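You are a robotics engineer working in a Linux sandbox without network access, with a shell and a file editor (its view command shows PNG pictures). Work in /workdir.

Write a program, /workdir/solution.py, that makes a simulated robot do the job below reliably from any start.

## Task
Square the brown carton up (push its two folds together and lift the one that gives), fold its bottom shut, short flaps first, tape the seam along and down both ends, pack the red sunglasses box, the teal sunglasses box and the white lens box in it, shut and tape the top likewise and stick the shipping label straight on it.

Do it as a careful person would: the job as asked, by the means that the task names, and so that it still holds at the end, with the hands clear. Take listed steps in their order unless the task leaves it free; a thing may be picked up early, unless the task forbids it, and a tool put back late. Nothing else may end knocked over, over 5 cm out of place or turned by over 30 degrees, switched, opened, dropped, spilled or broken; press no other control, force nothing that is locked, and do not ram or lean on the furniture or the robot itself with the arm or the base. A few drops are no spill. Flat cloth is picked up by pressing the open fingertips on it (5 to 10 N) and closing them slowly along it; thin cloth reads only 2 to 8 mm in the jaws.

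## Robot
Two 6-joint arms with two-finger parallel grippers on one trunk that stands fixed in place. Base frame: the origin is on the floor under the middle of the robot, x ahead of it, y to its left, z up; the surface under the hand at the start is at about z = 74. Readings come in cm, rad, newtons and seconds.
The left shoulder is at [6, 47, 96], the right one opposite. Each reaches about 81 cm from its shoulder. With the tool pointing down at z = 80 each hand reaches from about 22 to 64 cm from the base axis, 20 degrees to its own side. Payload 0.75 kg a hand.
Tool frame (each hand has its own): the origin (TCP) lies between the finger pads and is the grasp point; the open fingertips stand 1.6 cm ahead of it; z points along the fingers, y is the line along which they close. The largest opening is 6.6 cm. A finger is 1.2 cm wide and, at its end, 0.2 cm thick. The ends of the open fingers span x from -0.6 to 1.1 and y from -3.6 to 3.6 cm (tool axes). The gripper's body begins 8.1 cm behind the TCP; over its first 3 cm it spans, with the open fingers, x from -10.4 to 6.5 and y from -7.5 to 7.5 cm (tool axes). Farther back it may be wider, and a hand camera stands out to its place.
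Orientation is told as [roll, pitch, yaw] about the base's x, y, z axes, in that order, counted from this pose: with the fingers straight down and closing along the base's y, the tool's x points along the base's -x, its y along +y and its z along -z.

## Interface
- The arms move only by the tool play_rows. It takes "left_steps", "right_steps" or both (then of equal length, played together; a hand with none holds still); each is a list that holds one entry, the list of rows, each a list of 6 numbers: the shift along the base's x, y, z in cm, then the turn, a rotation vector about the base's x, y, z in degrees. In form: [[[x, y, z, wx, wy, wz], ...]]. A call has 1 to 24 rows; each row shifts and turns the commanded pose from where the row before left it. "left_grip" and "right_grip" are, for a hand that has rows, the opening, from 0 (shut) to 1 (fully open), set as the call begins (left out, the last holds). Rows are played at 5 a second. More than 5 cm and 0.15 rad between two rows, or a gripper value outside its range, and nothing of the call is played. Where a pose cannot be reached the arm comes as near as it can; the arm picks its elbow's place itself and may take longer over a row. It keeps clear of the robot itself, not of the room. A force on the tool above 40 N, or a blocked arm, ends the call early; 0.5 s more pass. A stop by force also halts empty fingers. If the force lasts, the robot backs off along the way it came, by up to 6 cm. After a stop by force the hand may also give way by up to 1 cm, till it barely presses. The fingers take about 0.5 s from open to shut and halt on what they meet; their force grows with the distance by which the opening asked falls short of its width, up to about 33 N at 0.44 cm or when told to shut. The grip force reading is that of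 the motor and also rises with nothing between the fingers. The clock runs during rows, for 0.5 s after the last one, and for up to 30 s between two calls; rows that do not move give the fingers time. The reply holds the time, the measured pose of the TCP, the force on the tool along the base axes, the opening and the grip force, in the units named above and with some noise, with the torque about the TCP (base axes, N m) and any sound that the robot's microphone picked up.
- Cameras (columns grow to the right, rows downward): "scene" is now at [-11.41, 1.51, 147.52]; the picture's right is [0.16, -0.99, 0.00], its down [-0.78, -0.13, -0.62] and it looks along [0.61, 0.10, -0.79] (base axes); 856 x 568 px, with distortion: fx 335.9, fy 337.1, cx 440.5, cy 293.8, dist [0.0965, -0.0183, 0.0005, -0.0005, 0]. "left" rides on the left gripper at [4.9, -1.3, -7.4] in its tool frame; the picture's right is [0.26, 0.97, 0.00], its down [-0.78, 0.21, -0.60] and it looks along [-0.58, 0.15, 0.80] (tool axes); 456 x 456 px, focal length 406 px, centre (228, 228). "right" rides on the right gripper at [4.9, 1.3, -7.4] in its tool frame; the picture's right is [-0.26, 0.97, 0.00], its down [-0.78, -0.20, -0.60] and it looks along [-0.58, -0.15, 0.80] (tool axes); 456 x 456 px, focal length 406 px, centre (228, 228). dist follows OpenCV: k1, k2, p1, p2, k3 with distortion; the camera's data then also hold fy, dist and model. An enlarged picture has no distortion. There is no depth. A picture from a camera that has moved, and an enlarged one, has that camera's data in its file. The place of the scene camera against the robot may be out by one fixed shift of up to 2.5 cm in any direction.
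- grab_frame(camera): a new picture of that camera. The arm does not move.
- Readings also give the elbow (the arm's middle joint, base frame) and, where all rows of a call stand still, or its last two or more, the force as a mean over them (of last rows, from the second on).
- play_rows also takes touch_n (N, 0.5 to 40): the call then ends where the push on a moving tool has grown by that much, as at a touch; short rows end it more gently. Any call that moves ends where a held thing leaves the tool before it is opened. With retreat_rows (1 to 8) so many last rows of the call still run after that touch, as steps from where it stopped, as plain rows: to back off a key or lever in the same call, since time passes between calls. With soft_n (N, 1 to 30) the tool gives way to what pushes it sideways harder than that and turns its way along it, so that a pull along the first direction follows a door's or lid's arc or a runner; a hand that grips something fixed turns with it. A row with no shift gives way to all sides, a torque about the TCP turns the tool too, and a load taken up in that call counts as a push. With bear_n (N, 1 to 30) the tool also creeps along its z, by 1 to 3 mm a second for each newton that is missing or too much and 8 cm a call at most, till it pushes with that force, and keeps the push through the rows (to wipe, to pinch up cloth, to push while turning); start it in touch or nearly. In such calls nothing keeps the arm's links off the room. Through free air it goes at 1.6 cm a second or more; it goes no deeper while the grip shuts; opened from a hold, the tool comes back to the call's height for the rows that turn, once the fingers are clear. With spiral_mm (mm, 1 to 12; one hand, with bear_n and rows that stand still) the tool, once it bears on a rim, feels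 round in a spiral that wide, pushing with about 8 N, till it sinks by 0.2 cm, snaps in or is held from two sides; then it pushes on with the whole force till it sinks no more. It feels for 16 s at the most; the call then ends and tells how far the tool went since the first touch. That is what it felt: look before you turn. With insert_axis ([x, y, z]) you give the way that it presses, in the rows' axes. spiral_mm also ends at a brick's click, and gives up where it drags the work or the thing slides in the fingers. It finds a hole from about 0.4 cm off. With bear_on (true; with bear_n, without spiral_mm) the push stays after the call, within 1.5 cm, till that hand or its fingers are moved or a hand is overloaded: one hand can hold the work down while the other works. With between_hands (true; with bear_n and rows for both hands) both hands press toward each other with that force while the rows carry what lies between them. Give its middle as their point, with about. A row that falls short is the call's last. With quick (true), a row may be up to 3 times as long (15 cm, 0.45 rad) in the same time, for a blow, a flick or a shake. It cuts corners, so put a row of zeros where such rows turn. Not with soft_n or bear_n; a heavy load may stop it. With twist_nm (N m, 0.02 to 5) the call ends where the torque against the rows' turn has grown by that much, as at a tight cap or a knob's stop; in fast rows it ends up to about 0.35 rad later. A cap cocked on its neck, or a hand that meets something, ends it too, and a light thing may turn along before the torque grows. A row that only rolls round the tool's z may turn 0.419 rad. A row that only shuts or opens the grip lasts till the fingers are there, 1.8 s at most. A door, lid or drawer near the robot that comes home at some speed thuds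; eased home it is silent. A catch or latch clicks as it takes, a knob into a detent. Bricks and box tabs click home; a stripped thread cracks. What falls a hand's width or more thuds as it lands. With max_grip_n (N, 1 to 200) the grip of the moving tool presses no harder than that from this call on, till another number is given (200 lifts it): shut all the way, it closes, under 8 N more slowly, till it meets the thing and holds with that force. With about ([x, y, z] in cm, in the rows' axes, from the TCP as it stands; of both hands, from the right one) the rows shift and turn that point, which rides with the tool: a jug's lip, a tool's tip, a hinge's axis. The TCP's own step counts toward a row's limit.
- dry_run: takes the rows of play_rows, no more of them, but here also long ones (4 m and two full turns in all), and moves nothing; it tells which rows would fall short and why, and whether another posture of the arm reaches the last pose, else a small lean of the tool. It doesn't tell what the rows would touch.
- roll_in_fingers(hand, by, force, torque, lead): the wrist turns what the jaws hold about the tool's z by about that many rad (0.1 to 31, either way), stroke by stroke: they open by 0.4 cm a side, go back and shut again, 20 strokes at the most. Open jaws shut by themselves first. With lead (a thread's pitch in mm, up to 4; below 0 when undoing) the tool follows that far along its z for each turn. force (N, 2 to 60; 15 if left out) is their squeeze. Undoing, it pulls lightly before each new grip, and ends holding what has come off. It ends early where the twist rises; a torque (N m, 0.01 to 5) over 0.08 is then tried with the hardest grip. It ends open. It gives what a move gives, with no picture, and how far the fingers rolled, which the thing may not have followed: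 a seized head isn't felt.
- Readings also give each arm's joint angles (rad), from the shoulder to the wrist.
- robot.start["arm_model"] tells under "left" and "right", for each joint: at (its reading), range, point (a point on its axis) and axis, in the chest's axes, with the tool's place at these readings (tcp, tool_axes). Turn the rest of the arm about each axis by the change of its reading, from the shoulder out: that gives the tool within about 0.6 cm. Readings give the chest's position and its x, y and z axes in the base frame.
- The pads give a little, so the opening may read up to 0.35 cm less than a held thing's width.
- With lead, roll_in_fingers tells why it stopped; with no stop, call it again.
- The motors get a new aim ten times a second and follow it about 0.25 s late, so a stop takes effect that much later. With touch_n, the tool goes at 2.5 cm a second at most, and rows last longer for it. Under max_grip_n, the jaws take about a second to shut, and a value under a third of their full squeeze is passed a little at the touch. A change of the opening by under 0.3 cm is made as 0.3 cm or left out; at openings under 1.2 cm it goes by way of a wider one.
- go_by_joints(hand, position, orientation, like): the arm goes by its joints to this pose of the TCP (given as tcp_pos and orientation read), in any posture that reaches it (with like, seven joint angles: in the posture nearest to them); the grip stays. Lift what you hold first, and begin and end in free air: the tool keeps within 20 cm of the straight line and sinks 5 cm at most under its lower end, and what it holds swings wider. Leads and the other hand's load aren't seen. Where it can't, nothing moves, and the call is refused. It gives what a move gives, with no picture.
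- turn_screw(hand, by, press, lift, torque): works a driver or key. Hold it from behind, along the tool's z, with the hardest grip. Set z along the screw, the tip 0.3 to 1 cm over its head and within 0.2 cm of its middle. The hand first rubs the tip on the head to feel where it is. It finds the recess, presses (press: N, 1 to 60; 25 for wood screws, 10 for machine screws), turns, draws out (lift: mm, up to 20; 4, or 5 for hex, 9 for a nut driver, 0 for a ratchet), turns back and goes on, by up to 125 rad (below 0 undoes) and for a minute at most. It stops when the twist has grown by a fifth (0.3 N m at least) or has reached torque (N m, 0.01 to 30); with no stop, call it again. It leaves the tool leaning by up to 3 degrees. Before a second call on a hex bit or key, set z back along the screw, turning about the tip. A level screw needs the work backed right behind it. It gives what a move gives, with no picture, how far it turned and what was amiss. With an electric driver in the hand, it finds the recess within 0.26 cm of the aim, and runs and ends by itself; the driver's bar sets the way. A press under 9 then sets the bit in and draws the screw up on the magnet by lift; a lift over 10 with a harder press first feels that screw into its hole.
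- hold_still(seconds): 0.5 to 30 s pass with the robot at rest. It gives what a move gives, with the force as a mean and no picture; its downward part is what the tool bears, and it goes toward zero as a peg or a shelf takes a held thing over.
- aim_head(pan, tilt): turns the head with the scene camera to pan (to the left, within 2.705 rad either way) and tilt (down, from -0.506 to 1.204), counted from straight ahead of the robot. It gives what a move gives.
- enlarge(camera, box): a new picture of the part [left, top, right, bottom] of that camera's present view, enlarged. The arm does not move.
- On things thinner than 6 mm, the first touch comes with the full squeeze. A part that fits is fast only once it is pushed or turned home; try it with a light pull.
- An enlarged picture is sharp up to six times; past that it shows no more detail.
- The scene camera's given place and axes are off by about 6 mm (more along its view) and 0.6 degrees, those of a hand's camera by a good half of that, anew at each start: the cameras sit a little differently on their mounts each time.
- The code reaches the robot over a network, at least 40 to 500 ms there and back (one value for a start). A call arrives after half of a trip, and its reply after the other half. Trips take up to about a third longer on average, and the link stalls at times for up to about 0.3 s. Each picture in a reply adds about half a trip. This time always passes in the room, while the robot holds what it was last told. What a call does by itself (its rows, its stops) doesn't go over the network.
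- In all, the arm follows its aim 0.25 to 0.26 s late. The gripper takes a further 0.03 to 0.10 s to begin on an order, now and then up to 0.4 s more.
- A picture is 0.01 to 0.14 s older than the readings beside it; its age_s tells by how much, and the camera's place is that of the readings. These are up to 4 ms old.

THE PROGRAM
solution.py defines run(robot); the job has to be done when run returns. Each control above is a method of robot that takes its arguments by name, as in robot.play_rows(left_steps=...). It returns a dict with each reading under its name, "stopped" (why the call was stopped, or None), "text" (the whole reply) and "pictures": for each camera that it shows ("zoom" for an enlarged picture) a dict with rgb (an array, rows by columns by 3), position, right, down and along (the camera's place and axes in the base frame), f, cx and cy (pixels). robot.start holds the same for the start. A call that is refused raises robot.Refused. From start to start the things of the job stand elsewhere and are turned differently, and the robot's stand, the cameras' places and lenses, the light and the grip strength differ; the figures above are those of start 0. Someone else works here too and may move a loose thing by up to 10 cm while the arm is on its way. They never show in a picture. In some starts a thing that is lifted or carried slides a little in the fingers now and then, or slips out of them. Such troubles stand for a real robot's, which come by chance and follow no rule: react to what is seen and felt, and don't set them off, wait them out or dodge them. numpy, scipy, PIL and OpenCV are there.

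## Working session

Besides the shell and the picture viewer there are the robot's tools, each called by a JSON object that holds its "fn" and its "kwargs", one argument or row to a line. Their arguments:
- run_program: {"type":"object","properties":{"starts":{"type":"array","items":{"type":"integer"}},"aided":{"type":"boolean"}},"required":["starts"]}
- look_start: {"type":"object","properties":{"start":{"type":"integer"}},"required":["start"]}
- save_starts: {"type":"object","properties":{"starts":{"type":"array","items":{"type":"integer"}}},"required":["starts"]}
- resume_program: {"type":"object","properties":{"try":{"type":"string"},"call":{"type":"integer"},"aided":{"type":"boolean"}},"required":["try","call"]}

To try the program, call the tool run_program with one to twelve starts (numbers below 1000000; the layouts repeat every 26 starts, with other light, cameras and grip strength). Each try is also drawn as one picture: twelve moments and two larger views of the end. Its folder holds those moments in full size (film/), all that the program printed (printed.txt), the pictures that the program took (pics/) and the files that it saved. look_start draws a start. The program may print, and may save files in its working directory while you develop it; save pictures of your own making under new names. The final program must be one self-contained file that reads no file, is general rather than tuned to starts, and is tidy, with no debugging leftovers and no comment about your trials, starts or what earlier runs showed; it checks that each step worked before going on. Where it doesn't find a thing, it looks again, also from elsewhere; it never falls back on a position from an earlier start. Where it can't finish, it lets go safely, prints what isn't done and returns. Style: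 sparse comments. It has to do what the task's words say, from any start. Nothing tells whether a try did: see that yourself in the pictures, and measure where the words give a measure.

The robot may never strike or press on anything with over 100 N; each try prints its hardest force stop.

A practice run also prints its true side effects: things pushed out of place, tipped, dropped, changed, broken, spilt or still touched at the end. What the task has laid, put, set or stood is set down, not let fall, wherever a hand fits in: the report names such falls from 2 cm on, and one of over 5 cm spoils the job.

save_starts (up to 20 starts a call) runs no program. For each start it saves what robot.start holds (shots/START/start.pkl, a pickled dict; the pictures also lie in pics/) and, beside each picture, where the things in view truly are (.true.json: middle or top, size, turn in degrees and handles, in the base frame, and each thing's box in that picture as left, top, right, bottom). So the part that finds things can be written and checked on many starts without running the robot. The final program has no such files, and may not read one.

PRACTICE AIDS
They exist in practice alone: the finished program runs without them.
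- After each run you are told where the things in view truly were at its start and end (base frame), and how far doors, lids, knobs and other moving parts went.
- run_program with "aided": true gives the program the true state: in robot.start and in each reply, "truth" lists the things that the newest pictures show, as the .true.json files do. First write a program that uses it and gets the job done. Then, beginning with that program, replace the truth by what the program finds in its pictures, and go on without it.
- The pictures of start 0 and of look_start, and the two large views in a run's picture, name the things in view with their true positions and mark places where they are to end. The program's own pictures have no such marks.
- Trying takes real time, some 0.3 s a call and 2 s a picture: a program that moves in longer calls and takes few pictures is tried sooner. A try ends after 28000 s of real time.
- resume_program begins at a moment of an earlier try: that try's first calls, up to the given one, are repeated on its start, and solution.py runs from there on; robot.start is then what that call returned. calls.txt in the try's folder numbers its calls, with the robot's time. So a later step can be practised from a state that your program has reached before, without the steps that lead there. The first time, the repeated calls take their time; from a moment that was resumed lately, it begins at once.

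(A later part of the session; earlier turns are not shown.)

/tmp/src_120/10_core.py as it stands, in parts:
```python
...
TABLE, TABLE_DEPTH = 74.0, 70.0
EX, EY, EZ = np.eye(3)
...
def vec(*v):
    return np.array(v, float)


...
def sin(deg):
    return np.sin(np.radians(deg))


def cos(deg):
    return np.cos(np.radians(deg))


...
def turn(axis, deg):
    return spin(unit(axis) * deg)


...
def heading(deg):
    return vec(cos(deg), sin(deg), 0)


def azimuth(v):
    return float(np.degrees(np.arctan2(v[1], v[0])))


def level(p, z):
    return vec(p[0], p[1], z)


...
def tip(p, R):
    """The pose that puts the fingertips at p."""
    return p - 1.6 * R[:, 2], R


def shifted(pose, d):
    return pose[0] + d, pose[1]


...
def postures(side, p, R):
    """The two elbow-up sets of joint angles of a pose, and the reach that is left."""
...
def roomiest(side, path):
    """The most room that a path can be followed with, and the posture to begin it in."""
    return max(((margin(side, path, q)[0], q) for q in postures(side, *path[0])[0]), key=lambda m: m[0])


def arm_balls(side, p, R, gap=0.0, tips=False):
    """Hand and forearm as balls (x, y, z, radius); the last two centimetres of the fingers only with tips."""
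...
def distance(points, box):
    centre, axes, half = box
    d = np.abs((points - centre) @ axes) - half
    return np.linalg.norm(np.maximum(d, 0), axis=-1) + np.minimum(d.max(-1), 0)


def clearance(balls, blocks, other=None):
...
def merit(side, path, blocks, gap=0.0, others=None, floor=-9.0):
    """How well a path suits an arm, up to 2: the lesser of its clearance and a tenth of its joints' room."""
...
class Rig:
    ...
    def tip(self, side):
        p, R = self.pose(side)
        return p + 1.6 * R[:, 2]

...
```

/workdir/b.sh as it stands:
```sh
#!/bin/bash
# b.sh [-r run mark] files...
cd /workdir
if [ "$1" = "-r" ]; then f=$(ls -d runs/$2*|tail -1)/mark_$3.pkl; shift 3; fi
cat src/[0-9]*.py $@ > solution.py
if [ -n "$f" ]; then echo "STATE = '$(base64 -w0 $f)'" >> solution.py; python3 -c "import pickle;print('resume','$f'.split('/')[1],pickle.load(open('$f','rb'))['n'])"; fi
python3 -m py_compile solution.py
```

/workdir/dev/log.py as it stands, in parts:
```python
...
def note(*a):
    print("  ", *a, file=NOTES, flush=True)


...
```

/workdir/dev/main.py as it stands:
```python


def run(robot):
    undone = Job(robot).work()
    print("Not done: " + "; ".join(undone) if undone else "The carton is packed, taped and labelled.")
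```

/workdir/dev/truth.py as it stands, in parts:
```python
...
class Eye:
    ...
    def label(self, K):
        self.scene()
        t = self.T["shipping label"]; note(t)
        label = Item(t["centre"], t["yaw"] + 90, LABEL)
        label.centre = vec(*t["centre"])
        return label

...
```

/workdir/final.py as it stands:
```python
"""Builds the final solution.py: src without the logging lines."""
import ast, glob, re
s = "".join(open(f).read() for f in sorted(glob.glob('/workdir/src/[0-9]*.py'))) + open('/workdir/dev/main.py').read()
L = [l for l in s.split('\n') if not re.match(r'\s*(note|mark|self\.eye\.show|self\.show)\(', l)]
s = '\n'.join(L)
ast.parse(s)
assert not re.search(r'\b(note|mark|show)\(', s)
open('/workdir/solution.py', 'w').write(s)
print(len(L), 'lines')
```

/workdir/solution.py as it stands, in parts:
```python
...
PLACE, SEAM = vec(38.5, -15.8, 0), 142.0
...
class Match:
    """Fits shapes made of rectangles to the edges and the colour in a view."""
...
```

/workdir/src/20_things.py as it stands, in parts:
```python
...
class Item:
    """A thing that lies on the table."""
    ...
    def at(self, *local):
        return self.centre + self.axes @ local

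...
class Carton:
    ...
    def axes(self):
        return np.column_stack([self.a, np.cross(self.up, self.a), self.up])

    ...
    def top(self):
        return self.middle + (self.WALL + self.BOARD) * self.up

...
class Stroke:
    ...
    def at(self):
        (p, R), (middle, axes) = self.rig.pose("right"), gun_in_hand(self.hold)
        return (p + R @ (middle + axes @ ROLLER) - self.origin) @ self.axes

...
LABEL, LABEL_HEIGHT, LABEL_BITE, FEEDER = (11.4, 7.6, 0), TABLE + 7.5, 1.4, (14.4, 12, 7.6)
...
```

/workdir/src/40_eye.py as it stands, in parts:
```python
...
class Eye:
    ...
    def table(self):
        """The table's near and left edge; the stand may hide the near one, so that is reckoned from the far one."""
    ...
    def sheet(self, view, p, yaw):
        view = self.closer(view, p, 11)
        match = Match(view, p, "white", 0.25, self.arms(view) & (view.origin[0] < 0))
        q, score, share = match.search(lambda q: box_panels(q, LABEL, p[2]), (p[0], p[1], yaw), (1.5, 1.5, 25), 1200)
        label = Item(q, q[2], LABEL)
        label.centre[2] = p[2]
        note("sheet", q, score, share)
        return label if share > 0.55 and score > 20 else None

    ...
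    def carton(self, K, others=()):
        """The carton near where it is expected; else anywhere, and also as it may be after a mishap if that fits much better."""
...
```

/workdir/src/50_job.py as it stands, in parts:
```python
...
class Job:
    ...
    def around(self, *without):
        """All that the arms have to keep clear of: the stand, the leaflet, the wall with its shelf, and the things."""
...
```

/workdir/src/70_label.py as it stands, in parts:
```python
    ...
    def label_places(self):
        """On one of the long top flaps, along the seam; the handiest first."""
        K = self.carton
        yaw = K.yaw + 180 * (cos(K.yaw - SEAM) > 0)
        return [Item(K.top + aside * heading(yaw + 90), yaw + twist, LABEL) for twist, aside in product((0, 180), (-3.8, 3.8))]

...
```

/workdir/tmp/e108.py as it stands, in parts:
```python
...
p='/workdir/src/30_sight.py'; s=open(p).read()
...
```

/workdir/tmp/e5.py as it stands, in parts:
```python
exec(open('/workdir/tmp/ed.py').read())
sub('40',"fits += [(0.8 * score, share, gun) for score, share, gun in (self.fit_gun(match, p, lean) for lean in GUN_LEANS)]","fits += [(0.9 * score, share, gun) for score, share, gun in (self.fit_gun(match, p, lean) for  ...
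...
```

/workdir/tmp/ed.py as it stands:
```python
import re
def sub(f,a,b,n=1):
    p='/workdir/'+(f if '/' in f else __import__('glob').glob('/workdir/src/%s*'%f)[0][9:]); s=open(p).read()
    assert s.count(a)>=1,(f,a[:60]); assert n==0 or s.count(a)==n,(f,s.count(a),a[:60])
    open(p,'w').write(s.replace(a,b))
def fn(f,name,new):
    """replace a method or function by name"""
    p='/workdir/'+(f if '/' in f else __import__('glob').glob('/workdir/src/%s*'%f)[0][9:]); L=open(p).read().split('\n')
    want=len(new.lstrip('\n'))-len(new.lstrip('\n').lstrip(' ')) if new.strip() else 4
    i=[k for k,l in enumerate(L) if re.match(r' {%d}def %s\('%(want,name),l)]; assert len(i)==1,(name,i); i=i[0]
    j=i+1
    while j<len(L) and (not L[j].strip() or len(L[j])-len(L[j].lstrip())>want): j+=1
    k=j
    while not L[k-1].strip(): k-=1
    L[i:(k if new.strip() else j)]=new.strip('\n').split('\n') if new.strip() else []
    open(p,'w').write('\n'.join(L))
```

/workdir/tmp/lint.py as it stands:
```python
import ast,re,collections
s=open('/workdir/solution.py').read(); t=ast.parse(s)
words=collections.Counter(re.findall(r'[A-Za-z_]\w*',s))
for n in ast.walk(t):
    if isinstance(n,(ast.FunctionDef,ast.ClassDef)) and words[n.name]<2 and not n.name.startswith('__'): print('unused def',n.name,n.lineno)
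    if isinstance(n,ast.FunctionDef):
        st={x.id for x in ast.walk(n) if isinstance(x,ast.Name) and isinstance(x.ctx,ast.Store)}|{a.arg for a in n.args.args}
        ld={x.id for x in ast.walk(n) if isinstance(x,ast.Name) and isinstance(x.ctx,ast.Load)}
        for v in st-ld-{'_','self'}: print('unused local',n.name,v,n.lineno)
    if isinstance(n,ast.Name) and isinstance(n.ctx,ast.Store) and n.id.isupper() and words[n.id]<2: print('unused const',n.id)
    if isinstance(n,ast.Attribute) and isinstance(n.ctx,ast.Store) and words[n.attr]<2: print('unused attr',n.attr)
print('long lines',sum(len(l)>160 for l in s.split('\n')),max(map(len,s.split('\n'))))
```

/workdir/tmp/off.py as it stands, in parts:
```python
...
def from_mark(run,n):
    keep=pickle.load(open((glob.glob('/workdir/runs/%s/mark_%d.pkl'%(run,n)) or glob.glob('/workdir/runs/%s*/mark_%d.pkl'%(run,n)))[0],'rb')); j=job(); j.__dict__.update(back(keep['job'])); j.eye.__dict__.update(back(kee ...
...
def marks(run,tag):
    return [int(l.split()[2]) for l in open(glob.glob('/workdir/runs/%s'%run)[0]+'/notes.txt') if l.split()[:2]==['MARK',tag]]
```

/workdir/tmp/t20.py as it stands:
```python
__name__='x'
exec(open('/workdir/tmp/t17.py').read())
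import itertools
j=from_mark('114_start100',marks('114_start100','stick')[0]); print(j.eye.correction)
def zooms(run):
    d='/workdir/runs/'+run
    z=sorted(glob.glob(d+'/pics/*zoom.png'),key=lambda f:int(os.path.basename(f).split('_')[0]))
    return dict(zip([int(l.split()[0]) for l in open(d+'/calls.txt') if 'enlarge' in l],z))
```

```bash
cd /workdir && cat > tmp/t30.py <<'EOF'
exec(open('/workdir/tmp/t20.py').read())
np.set_printoptions(precision=1,linewidth=200)
for run in sorted(os.path.basename(d) for d in glob.glob('/workdir/runs/11[34]_*')):
  for m in marks(run,'stick')[-1:]:
    j=from_mark(run,m); out=[]
    if j.label_hold is None: continue
    fl=list(j.carton.flaps.values()); top=j.carton.top
    for tw in (0,-30,30,-60,60):
      r=[]
      for goal in j.label_places()[:2]:
        hold=turn(EZ,-tw)@j.label_hold
        held=lambda d:tip(goal.at(5.6-10*cos(d),0,10*sin(d)),goal.axes@turn(EY,30)@hold)
        path=[shifted(held(45),6*EZ),held(5)]
        r+=[min(postures('left',*p)[1] for p in path), min(clearance(arm_balls('left',*p,0),j.around('carton')) for p in path), roomiest('left',path)[0]]
      out.append(np.array(r))
    print(run,top,*out[:3])
EOF
python3 tmp/t30.py; sed -n '/^def from_mark/,/^$/p' tmp/t17.py tmp/off.py | head -30
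```

```text
[ 0.5 -0.1  0.5 -0.1 -0.1  0.4]
113_start84 [ 37.  -12.9  84.9] [ 8.4 -2.9 11.9 12.7 -0.7 17.8] [ -0.7  -4.5 -15.6   4.4  -3.2   3. ] [12.1 -1.6 12.7 15.  -1.6 18.2]
113_start85 [ 38.6 -13.3  84.9] [ 7.  -1.7  9.8 11.5 -0.7 16.4] [ -2.1  -4.5 -24.9   3.1  -3.2   0.1] [11.  -1.6 10.6 14.  -1.6 17.3]
113_start87 [ 37.4 -14.1  84.9] [ 7.1 -2.6 10.  11.5 -0.7 16.3] [ -1.9  -4.5 -22.9   3.2  -3.2   0.4] [10.9 -1.6 10.9 13.8 -1.6 17. ]
113_start88 [ 37.8 -14.3  84.9] [ 8.  -1.7 11.7 11.6 -0.7 16.7] [ -0.3  -4.5 -11.2   4.2  -3.2   3. ] [10.5 -1.6 13.3 12.6 -1.6 15.8]
113_start89 [ 37.7 -15.1  84.9] [ 8.3 -1.5 12.3 11.2 -0.7 16.2] [ 0.6 -4.5 -6.4  4.6 -3.2  4. ] [ 9.7 -1.6 12.4 11.1 -1.6 14.1]
113_start91 [ 36.2 -14.5  84.9] [11.  -1.6  9.7 14.3 -1.6 17.5] [ 6.6 -3.2  9.  11.3 -1.2 16. ] [ 7.9 -3.8  3.8  9.8 -3.8  6.6]
113_start92 [ 38.1 -13.3  84.9] [ 7.9 -1.8 11.2 12.  -0.7 17.1] [ -1.   -4.5 -19.9   4.   -3.2   2.2] [11.3 -1.6 12.4 14.  -1.6 17.2]
113_start93 [ 36.7 -13.3  84.9] [ 8.8 -2.7 12.8 12.8 -0.7 18. ] [ 0.2 -4.5 -9.3  5.  -3.2  4.3] [11.9 -1.6 14.2 14.4 -1.6 17.7]
113_start95 [ 37.4 -14.   84.9] [ 7.9 -2.1 11.3 11.8 -0.7 16.9] [ -0.8  -4.5 -16.    4.   -3.2   2.3] [11.  -1.6 13.  13.4 -1.6 16.7]
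114_start100 [ 36.8 -13.8  84.9] [ 7.5 -3.1 10.6 12.  -0.7 16.9] [ -1.6  -4.5 -19.8   3.6  -3.2   1.2] [11.4 -1.6 11.3 14.4 -1.6 17.7]
114_start102 [ 37.5 -13.4  84.9] [ 9.5 -1.7 14.  12.7 -0.7 18.1] [ 1.6 -4.5 -3.5  5.8 -3.2  6.1] [11.4 -1.6 14.4 13.  -1.6 16.3]
114_start105 [ 36.  -14.4  84.9] [ 7.  -3.3  9.6 11.6 -1.2 16.4] [ -2.3  -4.8 -27.    3.   -3.4  -0.2] [11.2 -1.6 10.3 14.4 -1.6 17.6]
114_start106 [ 38.4 -15.   84.9] [ 5.6 -1.7  7.4 10.  -0.7 14.5] [ -3.5  -4.5 -39.5   1.6  -3.2  -3.7] [ 9.5 -1.6  8.3 12.7 -1.6 15.8]
114_start107 [ 36.4 -14.3  84.9] [ 7.9 -3.  11.4 12.  -0.7 17. ] [ -0.9  -4.5 -17.2   4.   -3.2   2.3] [11.2 -1.6 12.7 13.8 -1.6 17. ]
114_start96 [ 36.7 -15.2  84.9] [ 6.3 -3.2  8.6 10.7 -0.7 15.3] [ -2.8  -4.5 -32.3   2.3  -3.2  -1.8] [10.1 -1.6  9.5 13.2 -1.6 16.4]
114_start97 [ 36.8 -14.5  84.9] [ 6.4 -3.2  8.6 11.  -0.9 15.7] [ -3.   -4.5 -33.5   2.4  -3.2  -1.8] [10.7 -1.6  9.3 14.  -1.6 17.2]
114_start98 [ 37.1 -12.3  84.9] [10.2 -2.1 14.7 13.7 -0.7 19.2] [ 1.9 -4.5 -2.9  6.4 -3.2  7. ] [12.6 -1.6 15.7 14.5 -1.6 17.9]
114_start99 [ 42.1 -12.1  84.9] [ 8.5 -0.7 12.5 11.6 -0.7 16.8] [ 0.7 -3.2 -6.5  4.8 -1.6  4.3] [10.2 -1.6 13.  11.8 -1.6 15. ]
def from_mark(run,n):
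    keep=pickle.load(open((glob.glob('/workdir/runs/%s/mark_%d.pkl'%(run,n)) or glob.glob('/workdir/runs/%s*/mark_%d.pkl'%(run,n)))[0],'rb')); j=job(); j.__dict__.update(back(keep['job'])); j.eye.__dict__.update(back(keep['eye'])); j.leaflet=j.leaflet if len(j.leaflet)==3 else leaflet_block(j.near+43.4,j.leaflet[0],0,j.leaflet[1]); return j
def put(j,side,q):
    f=j.rig.robot; f.put(side,*reached(side,vec(*q)),vec(*q)); j.rig.state=f.st; j.rig.order[side]=j.rig.reading(side)
def shot(run,call,j,scale=0.5):
    import os,re
    d=sorted(glob.glob('/workdir/runs/%s'%run) or glob.glob('/workdir/runs/%s*'%run))[-1]
    z=sorted(glob.glob(d+'/pics/*zoom.png'),key=lambda f:int(os.path.basename(f).split('_')[0]))
    calls=[int(l.split()[0]) for l in open(d+'/log.txt') if re.match(r'\d+ enlar',l)]
    m=dict(zip(calls[::-1],z[::-1])); f=m[min(c for c in m if c>=call)]
    p=json.load(open(f[:-4]+'.json')); p['rgb']=cv2.imread(f)[:,:,::-1].copy(); return View(p,j.eye.correction,scale)
def draw(view,panels,col=(0,255,0)):
    im=view.rgb.astype(np.uint8).copy()
    for m,u,v in panels: cv2.polylines(im,[view.project(np.array([m+u+v,m+u-v,m-u-v,m-u+v])).round().astype(np.int32)],True,col,1)
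    return im
def handshot(run,call,j,hand='left'):
    import os,re
    d=sorted(glob.glob('/workdir/runs/%s'%run) or glob.glob('/workdir/runs/%s*'%run))[-1]
    z=sorted(glob.glob(d+'/pics/*%s.png'%hand),key=lambda f:int(os.path.basename(f).split('_')[0]))
    calls=[int(l.split()[0]) for l in open(d+'/log.txt') if re.match(r"\d+ grab_ \{'camera': '%s"%hand,l)]
    m=dict(zip(calls[::-1],z[::-1])); f=m[min(c for c in m if c>=call)]
    p=json.load(open(f[:-4]+'.json')); p['rgb']=cv2.imread(f)[:,:,::-1].copy(); return p
def marks(run,tag):
    return [int(l.split()[2]) for l in open(glob.glob('/workdir/runs/%s'%run)[0]+'/notes.txt') if l.split()[:2]==['MARK',tag]]
```

```bash
cd /workdir && cat >> tmp/t30.py <<'EOF'
j=from_mark('114_start100',marks('114_start100','stick')[-1]); print(list(j.items))
for goal in j.label_places()[:2]:
    hold=j.label_hold
    for d in (45,10,5):
        B=arm_balls('left',*held(d),0); D=np.array([distance(B[:,:3],b)-B[:,3] for b in j.around('carton')]); i,k=np.unravel_index(D.argmin(),D.shape); print(d,D.min(),i,k,B[k],j.around('carton')[i][0],j.around('carton')[i][2], clearance(B,j.around('carton')))
EOF
python3 tmp/t30.py | tail -7; sed -n '/^def arm_balls/,/^def merit/p' src/10_core.py; grep -n "^STAND" -A2 src/*.py
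```

```text
['feeder', 'gun']
45 2.994665953590709 0 15 [22.8 -8.7 81.8  1.8] [-12.   0.  42.] [ 30. 100.  42.] 2.994665953590709
10 -2.3158513622420642 0 22 [18.3 -4.4 85.   3.4] [-12.   0.  42.] [ 30. 100.  42.] -2.3158513622420642
5 -3.115164902329633 0 22 [18.2 -4.4 84.2  3.4] [-12.   0.  42.] [ 30. 100.  42.] -3.115164902329633
45 5.79455905470393 0 23 [22.7  1.8 92.1  3.6] [-12.   0.  42.] [ 30. 100.  42.] 5.534723010286754
10 0.15316735398788017 0 23 [20.5  3.4 86.8  3.6] [-12.   0.  42.] [ 30. 100.  42.] 0.15316735398788017
5 -0.5069491202940535 0 23 [20.4  3.5 85.9  3.6] [-12.   0.  42.] [ 30. 100.  42.] -0.6647873741021328
def arm_balls(side, p, R, gap=0.0, tips=False):
    """Hand and forearm as balls (x, y, z, radius); the last two centimetres of the fingers only with tips."""
    finger = [(0.3, 0.7)] * tips + [(3.2, 0.9), (5.3, 1.4), (7.6, 1.8)]
    hand = [(-0.1 * d, k * (gap / 2 + 0.8 * r), 1.6 - d, r) for k in (-1, 1) for d, r in finger]
    hand += [(x, y, -9.8, 1.8) for x in (-0.7, 0.7) for y in (-5.7, -2.9, 0, 2.9, 5.7)]
    hand += [(x, y, -10.2, 2.0) for x in (-8.4, -5.4) for y in (-0.6, 0.6)]
    hand += [(4.9, -1.3 if side == "left" else 1.3, -8.0, 1.7), (0, 0, -13.5, 3.4), (0, 0, -17, 3.4), (0, 0, -20.5, 3.6)]
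    balls = np.array(hand)
    balls[:, :3] = p + balls[:, :3] @ R.T
    fore = np.linspace(p - HAND * R[:, 2], elbow(side, postures(side, p, R)[0][0]), 6)[1:]
    return np.vstack([balls, np.c_[fore, np.full(5, 3.4)]])


def block(centre, axes, size):
    return np.asarray(centre, float), np.asarray(axes, float), np.asarray(size, float) / 2


STAND = [block((-12, 0, 42), np.eye(3), (60, 200, 84))] + [block(p - 6 * EZ, np.eye(3), (13, 13, 16)) for p in SHOULDER.values()]


def distance(points, box):
    centre, axes, half = box
    d = np.abs((points - centre) @ axes) - half
    return np.linalg.norm(np.maximum(d, 0), axis=-1) + np.minimum(d.max(-1), 0)


def clearance(balls, blocks, other=None):
    least = (balls[:, 2] - balls[:, 3] + np.where(balls[:, 3] < 1.5, 0.8, -0.5)).min() - TABLE
    for box in blocks:
        least = min(least, (distance(balls[:, :3], box) - balls[:, 3]).min())
    if other is not None:
        apart = np.linalg.norm(balls[:, None, :3] - other[:, :3], axis=2) - balls[:, None, 3] - other[:, 3]
        least = min(least, apart.min() - 2.0)
    return least


def merit(side, path, blocks, gap=0.0, others=None, floor=-9.0):
src/10_core.py:205:STAND = [block((-12, 0, 42), np.eye(3), (60, 200, 84))] + [block(p - 6 * EZ, np.eye(3), (13, 13, 16)) for p in SHOULDER.values()]
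src/10_core.py-206-
src/10_core.py-207-
```

```bash
cd /workdir && cat > tmp/t30.py <<'EOF'
exec(open('/workdir/tmp/t20.py').read())
np.set_printoptions(precision=1,linewidth=200)
for run in sorted(os.path.basename(d) for d in glob.glob('/workdir/runs/11[4]_*')):
  for m in marks(run,'stick')[-1:]:
    j=from_mark(run,m); out=[]
    if j.label_hold is None: continue
    H=j.label_hold; H0=min((turn(EY,t)@H for t in range(-60,61)),key=lambda M:abs(M[2,2]))
    for tw in (0,-30,30,-60,60):
      r=[]
      for goal in j.label_places():
        hold=turn(EZ,-tw)@H0
        held=lambda d:tip(goal.at(5.6-10*cos(d),0,10*sin(d)),goal.axes@turn(EY,30)@hold)
        r.append(merit('left',[shifted(held(45),6*EZ),held(5)],j.around('carton')))
      out.append(np.array(r))
    print(run,H[:,2],round(azimuth(H0[:,2])),*out)
EOF
python3 tmp/t30.py
```

```text
[ 0.5 -0.1  0.5 -0.1 -0.1  0.4]
114_start100 [1. 0. 0.] 0 [ -3.1  -0.7 -31.2 -28.7] [ -4.5  -3.2 -25.6 -23.9] [ -1.6  -1.6 -33.6 -30.3] [-12.5  -7.2 -17.9 -16.8] [ -3.8  -3.8 -32.5 -28.5]
114_start102 [1. 0. 0.] 0 [ -1.7  -0.7 -31.7 -30. ] [ -4.5  -3.2 -27.2 -26.3] [ -1.6  -1.6 -33.  -30.4] [ -9.1  -5.3 -20.2 -20. ] [ -3.8  -3.8 -30.9 -27.5]
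114_start105 [1. 0. 0.] 0 [ -3.3  -1.2 -31.2 -28.6] [ -4.8  -3.4 -25.5 -23.6] [ -1.6  -1.6 -33.9 -30.4] [-13.2  -7.9 -17.6 -16.4] [ -3.8  -3.8 -33.  -28.8]
114_start106 [1. 0. 0.] 0 [ -1.7  -0.7 -33.  -30.4] [ -4.5  -3.2 -27.3 -25.5] [ -1.6  -1.6 -35.5 -32.1] [-14.5  -9.2 -19.5 -18.3] [ -3.8  -3.8 -34.4 -30.4]
114_start107 [1. 0. 0.] 0 [ -3.   -0.7 -31.7 -29.4] [ -4.5  -3.2 -26.4 -24.9] [ -1.6  -1.6 -33.8 -30.7] [-11.8  -6.7 -18.9 -18.1] [ -3.8  -3.8 -32.4 -28.5]
114_start96 [1. 0. 0.] 0 [ -3.2  -0.7 -32.4 -29.9] [ -4.5  -3.2 -26.8 -25. ] [ -1.6  -1.6 -34.9 -31.5] [-13.8  -8.5 -19.  -17.9] [ -3.8  -3.8 -33.8 -29.7]
114_start97 [1. 0. 0.] 0 [ -3.2  -0.9 -31.7 -29. ] [ -4.5  -3.2 -25.8 -23.9] [ -1.6  -1.6 -34.4 -30.9] [-13.9  -8.5 -18.  -16.7] [ -3.8  -3.8 -33.5 -29.3]
114_start98 [1. 0. 0.] 0 [ -2.1  -0.7 -30.5 -28.6] [ -4.5  -3.2 -25.7 -24.6] [ -1.6  -1.6 -32.1 -29.3] [ -8.9  -5.5 -18.5 -18.2] [ -3.8  -3.8 -30.2 -26.7]
114_start99 [1. 0. 0.] 0 [ -0.7  -0.7 -32.9 -31.2] [ -3.2  -1.6 -28.4 -27.5] [ -1.6  -1.6 -34.1 -31.6] [-10.1  -5.7 -21.4 -21.2] [ -3.8  -3.8 -31.9 -28.6]
```

```bash
cd /workdir && sed -n '/^class Item/,/^class Carton/p' src/20_things.py; grep -n "Item(" src/[0-9]*.py | cut -c1-200
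```

```text
class Item:
    """A thing that lies on the table."""

    def __init__(self, p, yaw, size):
        self.centre, self.yaw, self.size = level(p, TABLE + size[2] / 2), yaw, vec(*size)
        self.axes = turn(EZ, yaw)

    def at(self, *local):
        return self.centre + self.axes @ local

    def block(self, room=0.0):
        return block(self.centre, self.axes, self.size + vec(2 * room, 2 * room, 0))

    def blocks(self):
        return gun_blocks(self.centre, self.axes) if self.size[0] == GUN[0] else [self.block()]

    def grasps(self, skew=False):
        """Ways to take a box by its long sides: (cost, pose in its own axes). Skew ones reach farther, but hold it less exactly."""
        skews = list(product((0, -10, 10, -20, 20), (0, -12, 12))) if skew else [(0, 0)]
        return [(abs(lean) / 50 + abs(aside) / 12 + abs(twist) / 15, tip(-0.2 * EZ, turn(EZ, twist) @ turn(EX, aside) @ leaning(flip, lean)))
                for flip in (0, 180) for lean in range(-50, 51, 10) for aside, twist in skews]

    def held(self, grasp, lift=0.0):
        return self.at(*grasp[0]) + lift * EZ, self.axes @ grasp[1]

    def balls(self, grasp):
        """The box as balls in the axes of the hand that holds it."""
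        along = np.linspace(-1, 1, 5)[:, None] * EX * (self.size[0] / 2 - 2.4)
        return np.c_[(along - grasp[0]) @ grasp[1], np.full(5, 3.0)]

    def outline(self, room=0.0):
        x, y = self.size[:2] / 2 + room
        edge = [(t * x, k * y, 0) for t in np.linspace(-1, 1, 9) for k in (-1, 0, 1)]
        return self.centre + np.array(edge) @ self.axes.T


def leaflet_block(x, y, yaw, width=44):
    """The leaflet leans back from the middle of its foot."""
    axes = turn(EZ, yaw) @ turn(EY, 20)
    return block(vec(x, y, TABLE) + axes @ (11.5, 0, 12), axes, (21, width, 34))


class Carton:
src/20_things.py:150:    gun = Item(p, yaw, GUN)
src/40_eye.py:151:        label = Item(q, q[2], LABEL)
src/40_eye.py:269:        return score * (1.06 if tuple(size) == BOXES[name] else 1), share, Item(q, q[2], size)
src/50_job.py:133:        self.items["feeder"] = Item(self.label.at(1.4, 0, 0), self.label.yaw, FEEDER)
src/50_job.py:220:            spot = Item((x, y), yaw, item.size)
src/50_job.py:273:                    goal = Item(spot.centre, spot.yaw + half, item.size)
src/50_job.py:348:            way = [Item(K.middle + t * vec(dx, dy, 0), K.yaw + t * twist, FLAT) for t in (0.5, 1)]
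src/50_job.py:369:            zones.append(Item((K.middle + goal.centre) / 2, (K.yaw + goal.yaw) / 2, FLAT).block(2))
src/50_job.py:384:        flat, Q = Item(K.middle, K.yaw, FLAT), turn(EZ, goal.yaw - K.yaw)
src/70_label.py:8:        return [Item(K.top + aside * heading(yaw + 90), yaw + twist, LABEL) for twist, aside in product((0, 180), (-3.8, 3.8))]
src/70_label.py:21:        label = Item(near.centre, self.label.yaw, LABEL)
src/80_run.py:99:            self.flat_place = Item(self.carton.middle, self.carton.yaw, FLAT)
```

```bash
cd /workdir && cat > /tmp/e.py <<'EOF'
exec(open('/workdir/tmp/ed.py').read())
sub('20','''    """A thing that lies on the table."""

    def __init__(self, p, yaw, size):
        self.centre, self.yaw, self.size = level(p, TABLE + size[2] / 2), yaw, vec(*size)''','''    """A thing that lies on the table, or on something of this height."""

    def __init__(self, p, yaw, size, height=TABLE):
        self.centre, self.yaw, self.size = level(p, height + size[2] / 2), yaw, vec(*size)''')
sub('40','''        label = Item(q, q[2], LABEL)
        label.centre[2] = p[2]
        note("sheet", q, score, share)
        return label if share''','''        note("sheet", q, score, share)
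        return Item(q, q[2], LABEL, p[2]) if share''')
sub('70','yaw + twist, LABEL) for','yaw + twist, LABEL, K.top[2]) for')
sub('70','for twist, aside in product((0, 180), (-3.8, 3.8))]','for aside in (-3.8, 3.8)]')
sub('70','heading(yaw + 90), yaw + twist,','heading(yaw + 90), yaw,')
EOF
python3 /tmp/e.py; ./b.sh dev/log.py; python3 tmp/t30.py
```

```text
[ 0.5 -0.1  0.5 -0.1 -0.1  0.4]
114_start100 [1. 0. 0.] 0 [1.8 2. ] [-3.   1.5] [0.5 1.3] [-12.8  -7.6] [2. 2.]
114_start102 [1. 0. 0.] 0 [2.  1.8] [0.1 2. ] [1.6 2. ] [-9.5 -5. ] [1.7 1.8]
114_start105 [1. 0. 0.] 0 [1.2 2. ] [-3.7  1.4] [-0.6  1.1] [-13.5  -8.2] [2. 2.]
114_start106 [1. 0. 0.] 0 [2. 2.] [-4.9  0.1] [0.4 1.2] [-14.8  -9.5] [1.7 2. ]
114_start107 [1. 0. 0.] 0 [1.8 2. ] [-2.3  1.6] [0.9 1.6] [-12.   -7.1] [1.9 2. ]
114_start96 [1. 0. 0.] 0 [1.7 2. ] [-4.2  0.8] [0.5 1.3] [-14.   -8.8] [1.8 2. ]
114_start97 [1. 0. 0.] 0 [1.6 2. ] [-4.4  0.9] [-3.1  1.1] [-14.2  -8.8] [1.9 2. ]
114_start98 [1. 0. 0.] 0 [2. 2.] [0.1 2. ] [1.3 2. ] [-9.2 -4.5] [2. 2.]
114_start99 [1. 0. 0.] 0 [2.  1.8] [-0.8  1.8] [1.6 2. ] [-10.4  -6. ] [1.5 1.5]
```

```bash
cd /workdir && cat > /tmp/e.py <<'EOF'
exec(open('/workdir/tmp/ed.py').read())
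fn('70','label_places','''    def label_places(self):
        """Along the seam on one of the long top flaps, or else across both."""
        K = self.carton
        yaw = K.yaw + 180 * (cos(K.yaw - SEAM) > 0)
        return [Item(K.top + y * heading(yaw + 90), yaw + twist, LABEL, K.top[2]) for y, twist in ((-3.8, 0), (3.8, 0), (0, -90), (0, 90))]
''')
EOF
python3 /tmp/e.py; ./b.sh dev/log.py; python3 tmp/t30.py | head -4; cat tmp/t16.py | head -30; python3 final.py && python3 tmp/lint.py; sed -n '/def label_places/,/def rub_label/p' solution.py
```

```text
[ 0.5 -0.1  0.5 -0.1 -0.1  0.4]
114_start100 [1. 0. 0.] 0 [  1.8   2.   -3.2 -20.7] [ -3.    1.5   2.  -27.7] [  0.5   1.3 -13.8 -11. ] [-12.8  -7.6   1.6 -31. ] [  2.    2.  -22.4  -1.3]
114_start102 [1. 0. 0.] 0 [  2.    1.8  -5.9 -18.1] [  0.1   2.    1.7 -26.1] [  1.6   2.  -16.4  -7.9] [ -9.5  -5.    2.  -30.4] [  1.7   1.8 -24.3   0.4]
114_start105 [1. 0. 0.] 0 [  1.2   2.   -2.9 -21.3] [ -3.7   1.4   2.  -28.1] [ -0.6   1.1 -13.5 -11.8] [-13.5  -8.2   1.6 -31.2] [  2.    2.  -22.2  -1.5]
exec(open('/workdir/tmp/off.py').read())
run='113_start85'
for k,name in ((1,'red'),(2,'teal'),(3,'white')):
    j=from_mark(run,marks(run,'fill')[k]); j.carton=j.packing_place
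    for s in SIDES: put(j,s,roomiest(s,[REST[s]])[1])
    j.take=lambda *a:None; N.clear()
    j.pack(name,LANES[name]); print(name,N)
j=from_mark(run,marks(run,'stand')[0]); j.approach=lambda paths,gap:[j.enter(s,p,gap) for s,p in paths.items()]
for s in SIDES: put(j,s,roomiest(s,[REST[s]])[1])
j.rig.touch=lambda s,d:level(j.rig.tip(s),TABLE); j.eye.calibrate=lambda *a:None
N.clear(); j.open_up(); print(N[:4])
2806 lines
unused def run 2803
unused local leaflet score 1153
long lines 0 160
    def label_places(self):
        """Along the seam on one of the long top flaps, or else across both."""
        K = self.carton
        yaw = K.yaw + 180 * (cos(K.yaw - SEAM) > 0)
        return [Item(K.top + y * heading(yaw + 90), yaw + twist, LABEL, K.top[2]) for y, twist in ((-3.8, 0), (3.8, 0), (0, -90), (0, 90))]

    def pressing(self, goal, others=None):
        options = []
        for lean, aside, q in product((10, 20, 30, 40), range(-30, 31, 15), (1, -1)):
            R = tool(-cos(lean) * EZ - sin(lean) * goal.axes[:, 0] + sin(aside) * goal.axes[:, 1], q * goal.axes[:, 1])
            options.append((abs(lean - 20) / 60 + abs(aside) / 20, [tip(goal.at(x, 0, z), R) for x, z in ((4, 7), (2.5, 0), (-4.5, 0))]))
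        return self.plan("right", options, self.around("carton"), 4.0, others)

    def take_label(self):
        """Pinches the label's free end and draws it off the feeder. A hand's camera tells its distance best, the scene camera its turn."""
        rig, goal = self.rig, self.label_places()[0]
        near = self.eye.sheet(self.peek("left", self.label.centre, far=26), self.label.centre, self.label.yaw) or self.label
        label = Item(near.centre, self.label.yaw, LABEL)
        grip, way = level(label.at(LABEL_BITE - LABEL[0] / 2, 0, 0), LABEL_HEIGHT), label.axes[:, 0]
        options = []
        for aside, q, dip in product(range(-45, 46, 15), (1, -1), (18, 25)):
            hold = tool(heading(aside), q * EZ)
            path = [tip(grip - back * way + up * EZ, label.axes @ turn(EY, dip) @ hold) for back, up in ((5, 8), (4, 0), (0, 0), (4, 3), (8, 10))]
            laying = merit("left", [tip(goal.at(-4.4, 0, z), goal.axes @ turn(EY, 30) @ hold) for z in (14, 0)], self.around("carton"), 3.0)
            options += [(abs(aside) / 30 + dip / 50 - min(laying, 1), path, hold)] * int(laying > 0)
        path, self.label_hold = self.plan("left", options, self.around(), 3.0)
        self.enter("left", path, 3.5)
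        rig.move({"left": path[1]}, speed=6)
        rig.settle("left", path[1][0])
        rig.nudge("left", 4 * way, speed=4)
        rig.settle("left", path[2][0])
        self.draw_label(path[3])
        rig.move({"left": path[4]}, speed=3)

    def draw_label(self, pose):
        """If the table shows where the feeder was, the fingers have caught its lip too: they put it back and take less."""
        rig, feeder = self.rig, np.array([self.label.at(7, y, 0) for y in range(-4, 5)])
        grey = self.eye.warmth(feeder)
        for _ in range(3):
            pinched = rig.aim["left"]
            rig.grip("left", 0, max_grip_n=200)
            with suppress(Slipped):
                rig.move({"left": pose}, speed=3)
            if self.eye.warmth(feeder) < grey + 0.3:
                return
            rig.move({"left": pinched}, speed=3)
            rig.grip("left", 1.5)
            rig.nudge("left", -1.3 * self.label.axes[:, 0], speed=2)

    def label_in_hand(self):
        """Shows the label to the scene camera; one that has slipped still hangs on a finger by its glue.
        Gives the hand's turn and the fingertips' place on it."""
        rig, view, options = self.rig, self.eye.scene(), []
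        rig.grip("left", 0, max_grip_n=200)
        rig.load["left"] = LABEL_BALLS
        for x, y, yaw in product((38, 43), (8, 15, 22), range(-95, 0, 15)):
            pose = tip(vec(x, y, 93), turn(EZ, yaw) @ turn(EY, -8) @ self.label_hold)
            turning = min(np.abs(q - rig.joints("left")).max() for q in postures("left", *pose)[0])
            behind = view.on_plane(view.project(vec(x, y, 93) + 4 * heading(yaw)), LABEL_HEIGHT)
            crowding = max(0, 2 - clearance(rig.balls("left", pose), self.around())) + max(0, 13 - norm(behind - self.label.centre)) / 4
            options.append((turning / 60 + crowding, [pose], yaw))
        path, yaw = self.plan("left", options, self.around())
        self.enter("left", path, 0)
        rig.wait(1)
        yaw = azimuth(rig.pose("left")[1] @ self.label_hold[0])
        seen = self.eye.label_held(yaw)
        if seen is None:
            rig.load["left"] = NO_LOAD
            return None
        along, across, twist = seen * (np.abs(seen) > (0.7, 0.7, 1.5))
        return turn(EZ, -twist) @ self.label_hold, vec(LABEL_BITE - along, -across, 0)

    def lay_label(self, goal, hold, bite):
        """Lets the label's far end down first, and holds that while the finger comes off the glue."""
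        rig, way, free = self.rig, goal.axes[:, 0], LABEL[0] - bite[0]

        def held(droop):
            return tip(goal.at(5.6 - free * cos(droop), bite[1], free * sin(droop)), goal.axes @ turn(EY, 30) @ hold)

        path = [shifted(held(45), 6 * EZ), held(5)]
        if merit("left", path, self.around("carton")) < -0.7:
            raise NoPlan("the label can't be laid as it is held")
        press = self.pressing(goal, [arm_balls("left", *held(8), 3.0)] * 2 + [arm_balls("left", *REST["left"])])
        self.approach({"left": path}, None)
        rig.move({"left": shifted(held(45), 2.5 * EZ)}, speed=4)
        rig.settle("left", held(45)[0] + 2.5 * EZ)
        lag = level(rig.aim["left"][0] - held(45)[0], 0)
        rig.move({"left": [shifted(held(t), lag) for t in (45, 32, 20, 10)]}, speed=2.5)
        self.enter("right", press, 4.0)
        rig.move({"right": shifted(press[1], 2 * EZ)}, speed=5)
        rig.touch("right", -4 * EZ)
        rig.nudge("right", -1.6 * EZ, speed=3)
        rig.grip("left", 1.5)
        rig.load["left"] = NO_LOAD
        rig.nudge("left", -4.5 * way, speed=2)
        rig.nudge("left", -3 * way + 6 * EZ, speed=6)
        rig.nudge("right", 7 * EZ, speed=6)

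    def rub_label(self, label):
```

```bash
cd /workdir && grep -n "def leaflet" -A22 src/40_eye.py
```

```text
118:    def leaflet(self):
119-        """The leaflet's block; a wide one where it isn't seen well."""
120-        view, ys = self.scene(), np.arange(self.edge - 105, self.edge - 15, 0.5)
121-        face = np.array([[(self.near + 45 + 0.36 * z, y, TABLE + z) for z in range(2, 13)] for y in ys])
122-        pale = ndimage.uniform_filter1d((view.at(view.colour("pale"), face) > 0.5).mean(1), 84, mode="constant")
123-        foot = vec(self.near + 45, ys[int(np.argmax(pale))], TABLE)
124-
125-        def shape(q):
126-            up = 9 * (sin(20) * headings(q[:, 2]) + cos(20) * EZ)
127-            middle = np.c_[q[:, :2], np.full(len(q), TABLE)] + up
128-            return np.stack([middle, 21 * headings(q[:, 2] + 90), up], 1)[:, None], np.array([(1, 1, 1, 0, 1.0)])
129-
130-        q, score, share = Match(view, foot, "pale", 0.1, self.arms(view)).search(shape, (*foot[:2], 0), (4, 2, 6), 1500)
131-        note("leaflet", q, score, share)
132-        return leaflet_block(*q) if pale.max() > 0.3 and share > 0.35 else leaflet_block(self.near + 44, self.edge - 60, 0, 68)
133-
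134-    def spots(self, view, likeness, z, size, avoid=(), within=None, deep=48):
135-        """The places over the table, at this height, where a patch of about this size stands out most."""
136-        xs, ys = np.arange(self.near - 8, self.near + deep, 0.5), np.arange(self.edge - 124, self.edge + 4, 0.5)
137-        places = np.stack(np.meshgrid(xs, ys, [z], indexing="ij"), -1)[:, :, 0]
138-        seen = view.at(likeness, places).astype(np.float32)
139-        for box in avoid:
140-            seen *= distance(places, box) > 0
```

```bash
cd /workdir && cat > /tmp/e.py <<'EOF'
exec(open('/workdir/tmp/ed.py').read())
sub('40','''        q, score, share = Match(view, foot, "pale"''','''        q, _, share = Match(view, foot, "pale"''')
sub('40','note("leaflet", q, score, share)','note("leaflet", q, share)')
EOF
python3 /tmp/e.py; python3 final.py && python3 tmp/lint.py && cp solution.py /tmp/solution_121.py && rm -rf /tmp/src_121 && cp -r src /tmp/src_121; df -h /workdir | tail -1
```

```text
2806 lines
unused def run 2803
long lines 0 160
/dev/vda        252G  8.6G   73G  11% /
```

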